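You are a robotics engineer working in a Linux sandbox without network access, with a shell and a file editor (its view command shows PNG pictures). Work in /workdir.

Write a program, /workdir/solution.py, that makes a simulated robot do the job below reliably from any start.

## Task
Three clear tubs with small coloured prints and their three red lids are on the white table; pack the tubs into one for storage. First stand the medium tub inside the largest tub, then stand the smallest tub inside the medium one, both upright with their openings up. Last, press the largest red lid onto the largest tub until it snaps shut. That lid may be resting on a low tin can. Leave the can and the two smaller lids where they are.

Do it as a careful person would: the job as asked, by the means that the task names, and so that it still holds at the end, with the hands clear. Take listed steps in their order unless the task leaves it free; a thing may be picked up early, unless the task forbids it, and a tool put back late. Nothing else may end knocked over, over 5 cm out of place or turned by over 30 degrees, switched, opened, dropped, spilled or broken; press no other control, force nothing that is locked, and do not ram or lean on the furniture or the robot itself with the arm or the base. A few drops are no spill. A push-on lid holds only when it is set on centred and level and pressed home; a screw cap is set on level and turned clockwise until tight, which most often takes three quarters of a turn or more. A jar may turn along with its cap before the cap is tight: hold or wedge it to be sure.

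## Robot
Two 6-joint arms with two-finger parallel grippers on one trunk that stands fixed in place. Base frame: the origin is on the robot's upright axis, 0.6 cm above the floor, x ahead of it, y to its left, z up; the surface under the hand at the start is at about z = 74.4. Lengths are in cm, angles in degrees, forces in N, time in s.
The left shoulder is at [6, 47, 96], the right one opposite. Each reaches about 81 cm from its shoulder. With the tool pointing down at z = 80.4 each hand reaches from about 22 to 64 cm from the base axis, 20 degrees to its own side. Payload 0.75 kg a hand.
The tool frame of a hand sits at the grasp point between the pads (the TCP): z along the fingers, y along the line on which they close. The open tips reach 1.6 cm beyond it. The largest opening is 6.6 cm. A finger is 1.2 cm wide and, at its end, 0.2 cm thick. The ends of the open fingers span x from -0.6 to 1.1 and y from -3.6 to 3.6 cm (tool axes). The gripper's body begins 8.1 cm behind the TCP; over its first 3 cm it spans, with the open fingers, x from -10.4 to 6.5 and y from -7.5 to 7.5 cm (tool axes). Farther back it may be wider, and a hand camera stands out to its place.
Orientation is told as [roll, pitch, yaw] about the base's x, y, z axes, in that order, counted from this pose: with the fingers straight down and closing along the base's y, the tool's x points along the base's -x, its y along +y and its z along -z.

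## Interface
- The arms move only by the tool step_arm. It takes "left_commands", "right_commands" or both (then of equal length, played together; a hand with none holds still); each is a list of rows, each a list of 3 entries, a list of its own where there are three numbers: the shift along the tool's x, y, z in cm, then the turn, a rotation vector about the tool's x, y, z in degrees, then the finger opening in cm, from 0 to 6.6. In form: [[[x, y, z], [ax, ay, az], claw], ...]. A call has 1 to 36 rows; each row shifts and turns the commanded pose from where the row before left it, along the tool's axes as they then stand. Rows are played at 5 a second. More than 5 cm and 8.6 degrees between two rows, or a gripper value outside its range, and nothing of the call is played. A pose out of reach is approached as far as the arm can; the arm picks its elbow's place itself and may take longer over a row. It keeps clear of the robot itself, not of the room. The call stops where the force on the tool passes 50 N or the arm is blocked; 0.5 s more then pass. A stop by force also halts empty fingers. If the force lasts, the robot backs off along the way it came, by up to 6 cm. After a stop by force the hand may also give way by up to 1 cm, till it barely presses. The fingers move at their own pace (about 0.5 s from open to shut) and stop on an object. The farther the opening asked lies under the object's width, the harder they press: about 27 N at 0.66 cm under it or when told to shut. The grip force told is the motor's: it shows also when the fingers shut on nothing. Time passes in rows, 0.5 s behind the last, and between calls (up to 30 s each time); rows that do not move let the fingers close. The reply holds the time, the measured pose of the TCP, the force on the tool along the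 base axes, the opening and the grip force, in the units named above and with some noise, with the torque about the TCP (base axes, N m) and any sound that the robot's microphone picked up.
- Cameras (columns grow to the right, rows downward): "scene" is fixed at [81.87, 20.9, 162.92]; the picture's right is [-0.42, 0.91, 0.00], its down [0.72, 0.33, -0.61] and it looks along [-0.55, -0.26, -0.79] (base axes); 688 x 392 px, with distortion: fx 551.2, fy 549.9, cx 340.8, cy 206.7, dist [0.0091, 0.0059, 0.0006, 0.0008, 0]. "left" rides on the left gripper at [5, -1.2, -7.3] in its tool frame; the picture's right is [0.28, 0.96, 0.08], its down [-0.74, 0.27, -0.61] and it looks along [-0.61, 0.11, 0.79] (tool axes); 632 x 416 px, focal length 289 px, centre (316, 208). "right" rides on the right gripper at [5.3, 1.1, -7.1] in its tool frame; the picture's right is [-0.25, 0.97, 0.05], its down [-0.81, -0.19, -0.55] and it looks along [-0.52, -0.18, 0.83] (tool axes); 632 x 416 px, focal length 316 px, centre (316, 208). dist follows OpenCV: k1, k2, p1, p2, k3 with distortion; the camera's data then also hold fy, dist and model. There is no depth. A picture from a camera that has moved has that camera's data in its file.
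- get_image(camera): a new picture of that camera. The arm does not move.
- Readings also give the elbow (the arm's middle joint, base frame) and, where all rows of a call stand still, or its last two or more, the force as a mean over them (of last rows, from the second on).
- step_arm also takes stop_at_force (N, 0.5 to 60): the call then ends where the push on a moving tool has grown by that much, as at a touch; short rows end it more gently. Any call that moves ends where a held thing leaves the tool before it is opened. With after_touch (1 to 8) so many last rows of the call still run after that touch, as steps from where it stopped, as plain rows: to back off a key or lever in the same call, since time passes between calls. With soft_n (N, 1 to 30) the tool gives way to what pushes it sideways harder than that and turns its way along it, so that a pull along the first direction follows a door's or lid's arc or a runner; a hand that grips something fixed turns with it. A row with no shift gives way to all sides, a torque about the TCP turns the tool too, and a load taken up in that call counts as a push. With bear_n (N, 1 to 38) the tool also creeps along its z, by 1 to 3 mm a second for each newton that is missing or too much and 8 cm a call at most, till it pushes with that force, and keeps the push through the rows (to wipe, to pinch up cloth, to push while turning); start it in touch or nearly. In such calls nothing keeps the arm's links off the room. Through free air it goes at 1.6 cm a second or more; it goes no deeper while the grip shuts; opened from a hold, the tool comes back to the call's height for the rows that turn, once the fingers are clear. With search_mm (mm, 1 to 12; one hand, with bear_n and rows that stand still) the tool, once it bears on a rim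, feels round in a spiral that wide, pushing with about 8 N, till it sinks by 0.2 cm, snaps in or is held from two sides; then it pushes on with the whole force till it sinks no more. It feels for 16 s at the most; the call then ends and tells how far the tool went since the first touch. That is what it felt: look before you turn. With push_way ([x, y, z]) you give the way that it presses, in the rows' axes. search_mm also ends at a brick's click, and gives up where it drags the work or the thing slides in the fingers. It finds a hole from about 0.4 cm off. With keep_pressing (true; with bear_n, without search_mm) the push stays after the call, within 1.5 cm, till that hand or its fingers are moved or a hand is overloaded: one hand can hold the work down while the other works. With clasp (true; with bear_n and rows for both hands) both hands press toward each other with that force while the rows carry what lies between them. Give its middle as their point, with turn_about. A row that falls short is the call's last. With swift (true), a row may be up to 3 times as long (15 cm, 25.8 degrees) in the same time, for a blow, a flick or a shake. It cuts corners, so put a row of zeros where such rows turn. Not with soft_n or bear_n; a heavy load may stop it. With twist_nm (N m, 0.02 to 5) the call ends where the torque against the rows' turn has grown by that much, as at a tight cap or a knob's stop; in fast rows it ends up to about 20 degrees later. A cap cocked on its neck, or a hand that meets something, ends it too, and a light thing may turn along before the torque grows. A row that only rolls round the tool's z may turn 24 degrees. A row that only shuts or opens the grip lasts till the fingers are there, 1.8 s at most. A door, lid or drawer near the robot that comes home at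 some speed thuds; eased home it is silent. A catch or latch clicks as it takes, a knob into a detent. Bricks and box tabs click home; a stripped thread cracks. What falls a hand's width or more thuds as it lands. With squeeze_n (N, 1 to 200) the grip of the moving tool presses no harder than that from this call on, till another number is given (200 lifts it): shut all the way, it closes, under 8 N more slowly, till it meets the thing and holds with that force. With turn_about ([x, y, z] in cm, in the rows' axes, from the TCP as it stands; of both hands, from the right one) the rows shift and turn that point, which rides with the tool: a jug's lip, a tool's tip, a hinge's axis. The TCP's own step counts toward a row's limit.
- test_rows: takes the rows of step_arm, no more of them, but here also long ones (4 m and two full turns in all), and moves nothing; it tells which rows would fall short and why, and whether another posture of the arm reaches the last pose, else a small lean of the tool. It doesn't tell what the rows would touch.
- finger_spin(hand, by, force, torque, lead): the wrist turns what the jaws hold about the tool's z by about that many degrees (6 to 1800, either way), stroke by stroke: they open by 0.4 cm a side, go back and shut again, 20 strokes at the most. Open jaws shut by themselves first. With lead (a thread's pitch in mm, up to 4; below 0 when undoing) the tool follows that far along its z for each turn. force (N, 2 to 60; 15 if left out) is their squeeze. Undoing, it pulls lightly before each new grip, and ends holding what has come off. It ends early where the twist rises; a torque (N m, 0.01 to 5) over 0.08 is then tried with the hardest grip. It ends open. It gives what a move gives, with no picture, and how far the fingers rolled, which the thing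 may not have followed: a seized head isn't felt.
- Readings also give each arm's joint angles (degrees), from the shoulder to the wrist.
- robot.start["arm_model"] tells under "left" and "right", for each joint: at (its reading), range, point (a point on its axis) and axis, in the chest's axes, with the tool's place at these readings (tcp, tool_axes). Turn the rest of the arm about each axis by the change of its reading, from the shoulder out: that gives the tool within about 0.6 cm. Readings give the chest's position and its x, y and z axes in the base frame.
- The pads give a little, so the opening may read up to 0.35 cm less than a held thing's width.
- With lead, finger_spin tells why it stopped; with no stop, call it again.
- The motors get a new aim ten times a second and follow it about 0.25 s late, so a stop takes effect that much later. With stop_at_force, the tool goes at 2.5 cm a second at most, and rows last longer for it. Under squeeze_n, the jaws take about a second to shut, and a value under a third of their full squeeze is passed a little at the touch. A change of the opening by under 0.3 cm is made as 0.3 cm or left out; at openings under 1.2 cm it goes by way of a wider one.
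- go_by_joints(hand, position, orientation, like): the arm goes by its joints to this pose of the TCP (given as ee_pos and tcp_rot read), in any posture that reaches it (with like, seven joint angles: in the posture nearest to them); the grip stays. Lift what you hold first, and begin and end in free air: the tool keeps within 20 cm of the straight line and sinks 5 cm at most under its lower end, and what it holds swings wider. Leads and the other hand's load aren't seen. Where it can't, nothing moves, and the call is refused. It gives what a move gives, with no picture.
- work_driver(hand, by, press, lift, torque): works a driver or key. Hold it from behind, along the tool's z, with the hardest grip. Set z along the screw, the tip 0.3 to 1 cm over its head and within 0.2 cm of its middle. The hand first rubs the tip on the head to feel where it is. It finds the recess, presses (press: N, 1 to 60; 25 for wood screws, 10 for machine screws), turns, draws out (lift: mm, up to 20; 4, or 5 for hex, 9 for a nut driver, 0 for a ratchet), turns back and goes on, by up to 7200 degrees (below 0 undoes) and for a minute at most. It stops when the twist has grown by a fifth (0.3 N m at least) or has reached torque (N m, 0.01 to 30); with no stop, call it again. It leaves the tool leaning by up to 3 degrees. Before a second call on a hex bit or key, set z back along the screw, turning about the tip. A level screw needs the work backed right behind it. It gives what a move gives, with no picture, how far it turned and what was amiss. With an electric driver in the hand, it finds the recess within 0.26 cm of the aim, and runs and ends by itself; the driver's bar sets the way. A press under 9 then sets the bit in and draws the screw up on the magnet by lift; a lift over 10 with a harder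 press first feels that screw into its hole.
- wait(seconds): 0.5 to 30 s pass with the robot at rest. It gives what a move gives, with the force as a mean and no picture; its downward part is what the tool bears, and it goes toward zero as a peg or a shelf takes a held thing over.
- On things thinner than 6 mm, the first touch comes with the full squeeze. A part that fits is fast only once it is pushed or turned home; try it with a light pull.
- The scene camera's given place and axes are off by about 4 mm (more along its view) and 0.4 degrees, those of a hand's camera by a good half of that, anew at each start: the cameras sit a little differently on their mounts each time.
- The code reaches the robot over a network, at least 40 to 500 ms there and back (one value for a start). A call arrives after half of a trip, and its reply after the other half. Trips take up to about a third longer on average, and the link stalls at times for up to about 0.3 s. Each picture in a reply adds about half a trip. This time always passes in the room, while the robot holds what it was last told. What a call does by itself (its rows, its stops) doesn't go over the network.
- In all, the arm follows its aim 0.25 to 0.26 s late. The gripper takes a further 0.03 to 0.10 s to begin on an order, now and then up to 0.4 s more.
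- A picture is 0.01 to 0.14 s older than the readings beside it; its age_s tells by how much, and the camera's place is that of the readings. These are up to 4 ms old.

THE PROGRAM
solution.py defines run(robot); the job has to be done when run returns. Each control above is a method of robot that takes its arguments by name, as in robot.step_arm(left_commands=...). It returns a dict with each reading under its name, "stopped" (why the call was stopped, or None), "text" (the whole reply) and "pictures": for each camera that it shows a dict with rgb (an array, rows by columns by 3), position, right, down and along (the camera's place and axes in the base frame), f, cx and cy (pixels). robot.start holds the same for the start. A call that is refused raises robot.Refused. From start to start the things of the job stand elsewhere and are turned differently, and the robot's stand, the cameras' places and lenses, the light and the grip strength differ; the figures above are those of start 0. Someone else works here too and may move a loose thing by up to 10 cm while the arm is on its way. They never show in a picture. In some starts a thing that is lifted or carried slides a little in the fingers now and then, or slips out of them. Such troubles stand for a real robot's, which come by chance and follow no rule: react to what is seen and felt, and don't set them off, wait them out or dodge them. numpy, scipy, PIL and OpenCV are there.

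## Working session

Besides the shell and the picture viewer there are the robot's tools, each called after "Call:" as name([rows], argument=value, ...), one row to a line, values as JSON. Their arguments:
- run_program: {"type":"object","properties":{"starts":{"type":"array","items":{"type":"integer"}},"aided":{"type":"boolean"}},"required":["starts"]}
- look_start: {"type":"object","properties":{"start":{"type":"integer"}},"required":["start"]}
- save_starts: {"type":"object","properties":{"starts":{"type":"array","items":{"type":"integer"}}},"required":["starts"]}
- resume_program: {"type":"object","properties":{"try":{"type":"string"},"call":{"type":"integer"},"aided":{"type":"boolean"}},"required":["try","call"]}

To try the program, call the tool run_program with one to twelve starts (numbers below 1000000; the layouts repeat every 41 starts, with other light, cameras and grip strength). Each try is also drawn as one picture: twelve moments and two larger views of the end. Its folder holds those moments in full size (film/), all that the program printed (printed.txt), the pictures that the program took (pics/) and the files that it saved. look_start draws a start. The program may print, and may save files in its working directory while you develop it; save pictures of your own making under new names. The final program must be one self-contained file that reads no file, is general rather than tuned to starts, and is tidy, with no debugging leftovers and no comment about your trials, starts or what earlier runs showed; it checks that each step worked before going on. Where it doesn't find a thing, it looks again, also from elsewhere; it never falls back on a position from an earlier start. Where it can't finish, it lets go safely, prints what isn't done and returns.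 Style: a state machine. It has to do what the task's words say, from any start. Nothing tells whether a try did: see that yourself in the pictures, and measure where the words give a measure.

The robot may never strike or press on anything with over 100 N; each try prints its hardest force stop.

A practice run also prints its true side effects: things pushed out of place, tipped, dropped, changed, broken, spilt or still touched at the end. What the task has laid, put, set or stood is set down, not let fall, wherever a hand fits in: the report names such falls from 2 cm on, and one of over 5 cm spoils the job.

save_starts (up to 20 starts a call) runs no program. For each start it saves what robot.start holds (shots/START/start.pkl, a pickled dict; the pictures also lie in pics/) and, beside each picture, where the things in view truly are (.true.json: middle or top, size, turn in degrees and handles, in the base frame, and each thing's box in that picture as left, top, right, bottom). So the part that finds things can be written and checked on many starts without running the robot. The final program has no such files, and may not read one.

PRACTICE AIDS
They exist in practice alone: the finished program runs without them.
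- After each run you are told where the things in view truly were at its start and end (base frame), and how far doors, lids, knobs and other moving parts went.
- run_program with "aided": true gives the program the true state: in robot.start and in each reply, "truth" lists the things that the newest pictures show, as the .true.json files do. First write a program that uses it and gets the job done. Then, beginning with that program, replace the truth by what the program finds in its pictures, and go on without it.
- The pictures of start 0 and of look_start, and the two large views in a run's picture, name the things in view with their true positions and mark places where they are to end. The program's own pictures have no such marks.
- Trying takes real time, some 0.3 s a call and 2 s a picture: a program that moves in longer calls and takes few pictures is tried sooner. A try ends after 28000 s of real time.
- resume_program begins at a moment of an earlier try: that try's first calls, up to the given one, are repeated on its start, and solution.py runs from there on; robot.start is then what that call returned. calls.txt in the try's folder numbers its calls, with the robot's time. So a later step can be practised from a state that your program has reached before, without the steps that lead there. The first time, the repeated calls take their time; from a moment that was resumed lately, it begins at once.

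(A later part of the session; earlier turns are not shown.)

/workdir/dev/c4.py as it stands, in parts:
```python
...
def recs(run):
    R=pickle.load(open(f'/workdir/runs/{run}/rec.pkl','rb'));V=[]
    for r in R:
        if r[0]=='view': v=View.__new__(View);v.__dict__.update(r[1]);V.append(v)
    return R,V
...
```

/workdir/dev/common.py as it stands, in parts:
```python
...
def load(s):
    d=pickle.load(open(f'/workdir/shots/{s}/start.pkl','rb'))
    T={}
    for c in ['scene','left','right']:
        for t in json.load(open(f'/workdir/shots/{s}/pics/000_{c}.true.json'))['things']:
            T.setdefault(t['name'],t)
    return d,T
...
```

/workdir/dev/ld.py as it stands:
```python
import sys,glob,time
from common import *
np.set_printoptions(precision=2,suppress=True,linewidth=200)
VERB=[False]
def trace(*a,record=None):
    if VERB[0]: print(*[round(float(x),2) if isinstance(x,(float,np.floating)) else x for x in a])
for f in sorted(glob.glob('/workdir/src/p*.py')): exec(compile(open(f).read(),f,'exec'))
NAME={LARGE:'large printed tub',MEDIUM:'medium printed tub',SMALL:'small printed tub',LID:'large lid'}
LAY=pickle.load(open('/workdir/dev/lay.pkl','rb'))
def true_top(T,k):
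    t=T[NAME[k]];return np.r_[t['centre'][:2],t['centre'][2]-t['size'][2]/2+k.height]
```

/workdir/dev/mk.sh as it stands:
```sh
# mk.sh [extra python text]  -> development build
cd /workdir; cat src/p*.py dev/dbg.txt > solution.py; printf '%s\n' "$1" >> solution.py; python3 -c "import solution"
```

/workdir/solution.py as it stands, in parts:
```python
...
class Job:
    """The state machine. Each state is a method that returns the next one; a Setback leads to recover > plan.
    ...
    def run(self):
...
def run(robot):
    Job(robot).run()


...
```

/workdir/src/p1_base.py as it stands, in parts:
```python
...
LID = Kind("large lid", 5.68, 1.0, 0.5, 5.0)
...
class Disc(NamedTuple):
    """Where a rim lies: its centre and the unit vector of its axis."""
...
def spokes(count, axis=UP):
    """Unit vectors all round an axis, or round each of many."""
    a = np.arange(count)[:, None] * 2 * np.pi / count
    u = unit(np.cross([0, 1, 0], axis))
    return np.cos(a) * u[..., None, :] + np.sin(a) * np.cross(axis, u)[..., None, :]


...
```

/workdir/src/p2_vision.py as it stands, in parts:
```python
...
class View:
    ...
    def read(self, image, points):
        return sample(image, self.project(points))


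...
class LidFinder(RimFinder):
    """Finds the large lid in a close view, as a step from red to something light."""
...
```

```bash
cd /workdir; cat > dev/res.py <<'EOF'
# res.py START 'code'  -> development build that resumes with the saved start's calibration pictures
import sys,pickle,base64,zlib,subprocess
d=pickle.load(open(f'/workdir/shots/{sys.argv[1]}/start.pkl','rb'))
for p in d['pictures'].values(): p['rgb']=p['rgb'].tolist() if 0 else (p['rgb'].shape,p['rgb'].tobytes())
import json,numpy as np
def plain(x):
    if isinstance(x,dict): return {k:plain(v) for k,v in x.items()}
    if isinstance(x,np.ndarray): return x.tolist()
    if isinstance(x,list): return [plain(v) for v in x]
    if isinstance(x,np.generic): return x.item()
    return x
blob=base64.b64encode(zlib.compress(pickle.dumps(plain(d)))).decode()
subprocess.run(['sh','/workdir/dev/mk.sh','PATIENCE=10'])
open('/workdir/solution.py','a').write(f'''
def MAIN(robot):
    import base64,zlib
    d=pickle.loads(zlib.decompress(base64.b64decode("{blob}")))
    for p in d['pictures'].values(): p['rgb']=np.frombuffer(p['rgb'][1],np.uint8).reshape(p['rgb'][0])
    now=robot.start; robot.start=d
    j=Job(robot); j.link.reply=now
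    for h in j.hands: h.command=h.joints
    {sys.argv[2]}
    j.run()
''')
EOF
python3 dev/res.py 135 'j.todo=[LID]; j.places[LARGE]=Disc(np.array([60.9,13.3,82.2])); j.nested={MEDIUM:np.array([0,-.15,0]),SMALL:np.array([.28,-.65,0])}; j.planner.table=75.4; j.table_measured=True; j.leads=[Lead(0,SMALL,np.zeros(3))]'; ls -la solution.py
```

```text
-rw-r--r-- 1 agent agent 1826030 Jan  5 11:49 solution.py
```

Call:
resume_program(try="038_start135", call=128, aided=true)

```text
start 135: the program ran to its end; ended at 434 s after 131 calls; force stops 0; side effects: none; picture: runs/040_start135/film.png
truly, at the start (base frame, cm): medium printed tub middle [54.7, -23.2, 77.9], turned -121.0 degrees; tub large top [61.1, 13.5, 75.4], turned 61.0 degrees; small printed tub middle [39.8, 5.0, 77.3], turned 44.0 degrees; tub medium top [54.7, -23.2, 75.4], turned -121.0 degrees; large printed tub middle [61.1, 13.5, 78.5], turned 61.0 degrees; large lid middle [39.1, 25.1, 79.1], turned -98.0 degrees; can of tuna middle [39.1, 25.1, 77.0], turned -98.0 degrees; porridge oats box middle [64.2, -55.0, 85.4], turned -76.0 degrees
truly, at the end (base frame, cm): medium printed tub middle [60.9, 13.6, 78.2], turned -74.0 degrees; tub large top [60.9, 13.9, 75.4], turned 60.0 degrees; small printed tub middle [61.2, 13.1, 77.9], turned -7.0 degrees; tub medium top [60.9, 13.6, 75.7], turned -74.0 degrees; large printed tub middle [60.9, 13.9, 78.5], turned 60.0 degrees; kitchen scale middle [28.6, 63.8, 76.0], turned -110.0 degrees; can of tuna middle [39.4, 24.9, 77.0], turned -97.0 degrees; porridge oats box middle [64.2, -55.0, 85.4], turned -76.0 degrees
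approach: the large lid is not seen where it was
approach: the large lid lies otherwise than planned for
approach: the large lid lies otherwise than planned for
approach: the large lid is not seen where it was
plan: no hand can bring the large lid to the large tub
plan: no hand can bring the large lid to the large tub
approach: the large lid lies otherwise than planned for
Done: the tubs are nested and the lid is snapped on.
```

View /workdir/runs/040_start135/film.png

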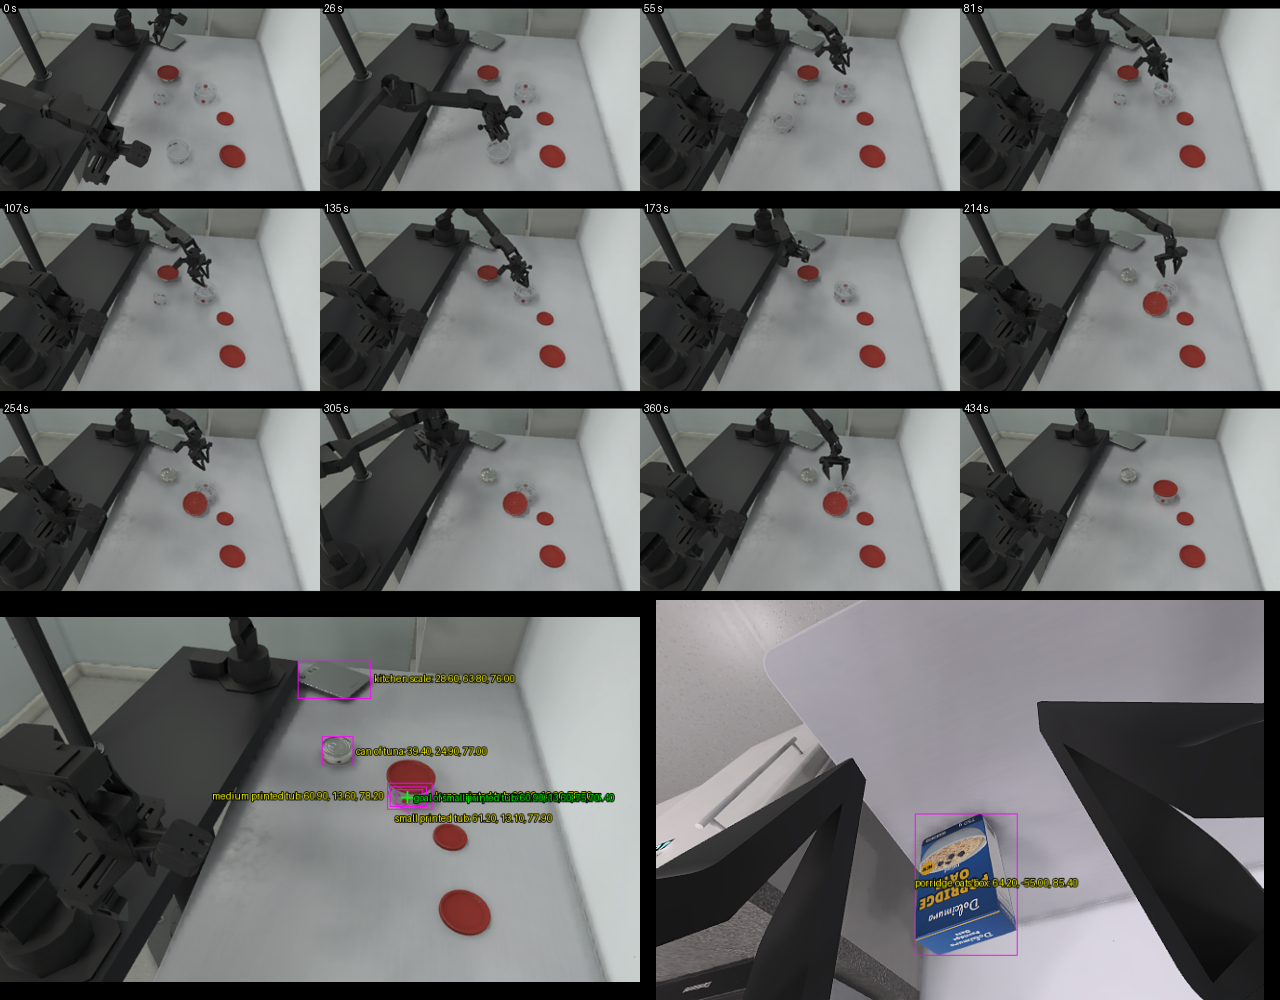

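```bash
cd /workdir; grep -n "STATE\|SETBACK\|lead\|saw large lid\|option\|touch\|grip\|held\|AFTER" runs/040_start135/trace.txt | grep -v "STATE recover\|STATE plan" | cut -c1-170
```

```text
5:STATE begin 192.7
6:STATE survey 194.8
10:  lead large lid [57.41  6.49 78.5 ] 1.17 | true [57.3, 4.5] 79.6 tilt 36
12:  option left 2.24 25 [0.53 5.68 1.15] [-42.18  56.14   2.27   0.   -25.    -7.82] [60.9 13.3 83. ]
13:STATE scout 201.4
50:STATE approach 214.3
60:SETBACK approach the large lid is not seen where it was
62:  grip 6.6 [51.32 11.8  87.46] w 6.57 0.1
65:STATE survey 221.8
69:  lead large lid [57.41  6.49 78.5 ] 0.92 | true [57.3, 4.5] 79.6 tilt 36
71:  option left 4.12 25 [0.53 5.68 1.15] [-40.47  55.53   2.27   0.   -25.   -19.53] [60.62 13.72 83.32]
72:STATE scout 226.6
109:STATE approach 241.4
119:  saw large lid [54.75 11.97 82.51] [-1.89 -1.36] | true [57.3, 4.5] 79.6 tilt 36
120:SETBACK approach the large lid lies otherwise than planned for
122:  grip 6.6 [52.48 12.6  87.37] w 6.57 0.2
125:  option left 3.03 -31 [0.06 5.68 1.17] [-45.77  52.72   4.65   0.    31.   -94.23] [60.64 13.76 83.28]
126:STATE scout 248.9
155:STATE approach 260.9
165:  saw large lid [56.97  7.74 82.79] [-2.49 -0.48] | true [57.3, 4.5] 79.6 tilt 36
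166:SETBACK approach the large lid lies otherwise than planned for
169:  option left 3.81 25 [0.53 5.68 1.15] [-33.    55.22   5.99   0.   -25.   -67.  ] [60.72 12.84 83.21]
170:STATE scout 265.5
212:STATE approach 279.0
222:SETBACK approach the large lid is not seen where it was
225:STATE survey 282.3
229:STATE search 288.6
241:  lead large lid [ 73.99 -16.89  78.5 ] 0.81 | true [57.3, 4.5] 79.6 tilt 36
243:SETBACK plan no hand can bring the large lid to the large tub
246:STATE survey 304.9
250:STATE search 312.6
254:  lead large lid [ 74.15 -17.2   78.5 ] 1.05 | true [57.3, 4.5] 79.6 tilt 36
256:SETBACK plan no hand can bring the large lid to the large tub
259:STATE survey 317.5
263:STATE search 323.6
267:  lead large lid [61.15  7.42 78.5 ] 0.91 | true [57.3, 4.5] 79.6 tilt 36
271:  option left 6.19 -31 [0.06 5.68 1.17] [ -35.3    55.56    1.      0.     31.   -154.7 ] [48.  48.  76.4]
272:STATE approach 334.6
282:  saw large lid [57.21  3.64 79.81] [-15.44 -31.8 ] | true [57.3, 4.5] 79.6 tilt 36
283:SETBACK approach the large lid lies otherwise than planned for
286:  option left 3.51 -43 [0.14 5.68 1.23] [-48.43  55.29   0.54 -44.66  27.7  171.46] [61.4  13.02 81.39]
288:  option left 3.82 -49 [0.18 5.68 1.27] [-50.66  53.33  -2.3  -51.76  36.87 173.89] [61.4  13.02 81.39]
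290:  option left 4.3 -54 [0.2  5.68 1.31] [-50.43  51.86  -3.46 -54.94  39.86 168.54] [61.4  13.02 81.39]
292:  option left 5.21 -59 [ 0.23 -5.68  1.34] [-39.46  53.45   1.51 -14.54  21.47 119.51] [61.4  13.02 81.39]
293:STATE scout 341.4
321:STATE approach 364.2
327:  saw large lid [57.52  3.81 79.79] [-15.03 -31.95] | true [57.3, 4.5] 79.6 tilt 36
332:  saw large lid [57.14  3.57 79.83] [-15.47 -31.74] | true [57.3, 4.5] 79.6 tilt 36
337:  saw large lid [56.87  3.4  79.89] [-15.71 -31.36] | true [57.3, 4.5] 79.6 tilt 36
338:STATE grasp 373.2
340:  touch [ 0.15 -0.16  0.19]
341:  grip 0.0 [52.52  4.28 79.9 ] w 0.69 27.3
346:  held (([-0.36,  0.03, -0.1 ]), ([ 0.17, -1.48,  0.32])) | true [58.4, 4.6] 85.6 tilt 35
347:STATE carry 382.2
353:  held (([-0.36,  0.02, -0.1 ]), ([ 0.28, -1.66,  0.52])) | true [69.1, 17.5] 85.8 tilt 1
362:STATE lay_lid 386.4
367:  held (([-0.32,  0.09, -0.07]), ([ 0.21, -1.65,  0.4 ])) | true [62.3, 14.4] 84.7 tilt 8
380:  grip 1.8 [54.38 12.29 83.04] w 1.8 0.0
398:STATE press 407.2
404:  saw large lid [61.13 12.77 83.42] [-2.08 -0.39] | true [60.8, 13.8] 82.6 tilt 0
409:  saw large lid [61.04 13.03 83.22] [-2.02 -0.44] | true [60.8, 13.8] 82.6 tilt 0
418:  AFTER | true [60.9, 13.9] 82.2 tilt 0 | true [60.9, 13.9] 81.8 tilt 0 1
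419:STATE finish 428.1
```

```bash
cd /workdir; for l in 60 119 165 222 282; do sed -n "$((l-7)),$((l))p" runs/040_start135/trace.txt | grep "view\|found" | tr '\n' ' '; echo; done; cat dev/c4.py
```

```text
  view 7    found 0.45 
  view 13    found 0.51 
  view 18    found 0.76 
  view 23    found 0.34 
  view 32    found 0.47 
from ld import *
# c4.py run first last [scale cols]: recorded results (green), guesses (cyan) on enhanced views
def enh(v):
    gr=v.rgb.astype(np.float32);p=np.percentile(gr,90);return np.clip((gr-cv2.medianBlur(v.rgb,21))*2.5*200/p+gr*160/p,0,255).astype(np.uint8)
def dots(i,v,k,d,col,sc=1):
    for p in v.project(d[0]+spokes(48,d[1])*(6 if k is LID else k.radius)): cv2.circle(i,tuple(np.clip((p+.5)*sc-.5,-99,9999).round().astype(int).tolist()),1,col,-1)
def recs(run):
    R=pickle.load(open(f'/workdir/runs/{run}/rec.pkl','rb'));V=[]
    for r in R:
        if r[0]=='view': v=View.__new__(View);v.__dict__.update(r[1]);V.append(v)
    return R,V
K={k.name:k for k in NAME}
if __name__=='__main__':
  ims=[];sc=float(sys.argv[1]);cols=int(sys.argv[2])
  for a in sys.argv[3:]:
    run,ns=a.split(':');R,V=recs(run)
    for n in [x for p in ns.split(',') for x in range(int(p.split('-')[0]),int(p.split('-')[-1])+1)]:
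        v=V[n];i=cv2.resize(enh(v),None,fx=sc,fy=sc,interpolation=cv2.INTER_AREA)
        for r in R:
            if r[0]=='see' and r[1]==n: dots(i,v,K[r[2]],r[6] or r[3],(0,200,0) if r[6] else (255,160,0),sc)
        cv2.putText(i,f'{run[4:]}:{n}',(4,i.shape[0]-6),0,.5,(0,255,0));ims.append(i)
  save('t.png',grid(ims,cols))
```

```bash
cd /workdir; sh dev/mk.sh 'PATIENCE=20'; cd dev; python3 c4.py 0.6 3 040_start135:7,13,18,23,32,2
```

```text
(no output)
```

View /workdir/dev/t.png

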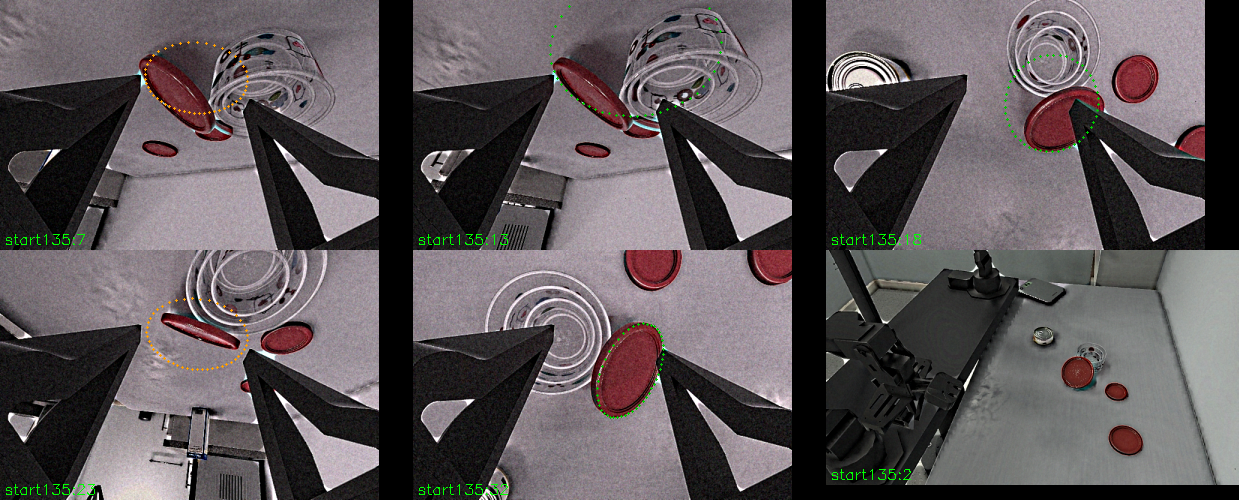

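```bash
cd /workdir/dev; cat > bare.py <<'EOF'
from c4 import *
import glob,os
out=[]
for f in sorted(glob.glob('/workdir/runs/03[278]_*/rec.pkl')+glob.glob('/workdir/runs/040_*/rec.pkl')+glob.glob('/workdir/runs/029_*/rec.pkl')):
    run=f.split('/')[-2];R,V=recs(run)
    for r in R:
        if r[0]=='see' and r[2]=='large lid' and r[6]:
            d=Disc(*r[6]);F=LidFinder(V[r[1]],LID,Disc(*r[3]))
            out.append((V[r[1]].read(F.clear,d.centre+0.85*LID.radius*spokes(48,d.axis)).mean(),run,r[1]))
out.sort(reverse=True);print(len(out));print([(round(float(a),2),b,c) for a,b,c in out[:14]])
EOF
python3 bare.py
```

```text
811
[(0.62, '040_start135', 13), (0.54, '040_start135', 18), (0.31, '032_start7', 50), (0.29, '038_start137', 38), (0.25, '037_start7', 63), (0.25, '038_start131', 55), (0.24, '032_start71', 64), (0.24, '037_start121', 61), (0.23, '032_start10', 64), (0.23, '032_start0', 47), (0.2, '032_start11', 79), (0.19, '032_start7', 89), (0.19, '038_start128', 60), (0.19, '032_start71', 80)]
```

```bash
cd /workdir/dev; python3 c4.py 0.5 3 032_start7:50 038_start137:38 037_start7:63 038_start131:55 032_start71:64 037_start121:61
```

```text
(no output)
```

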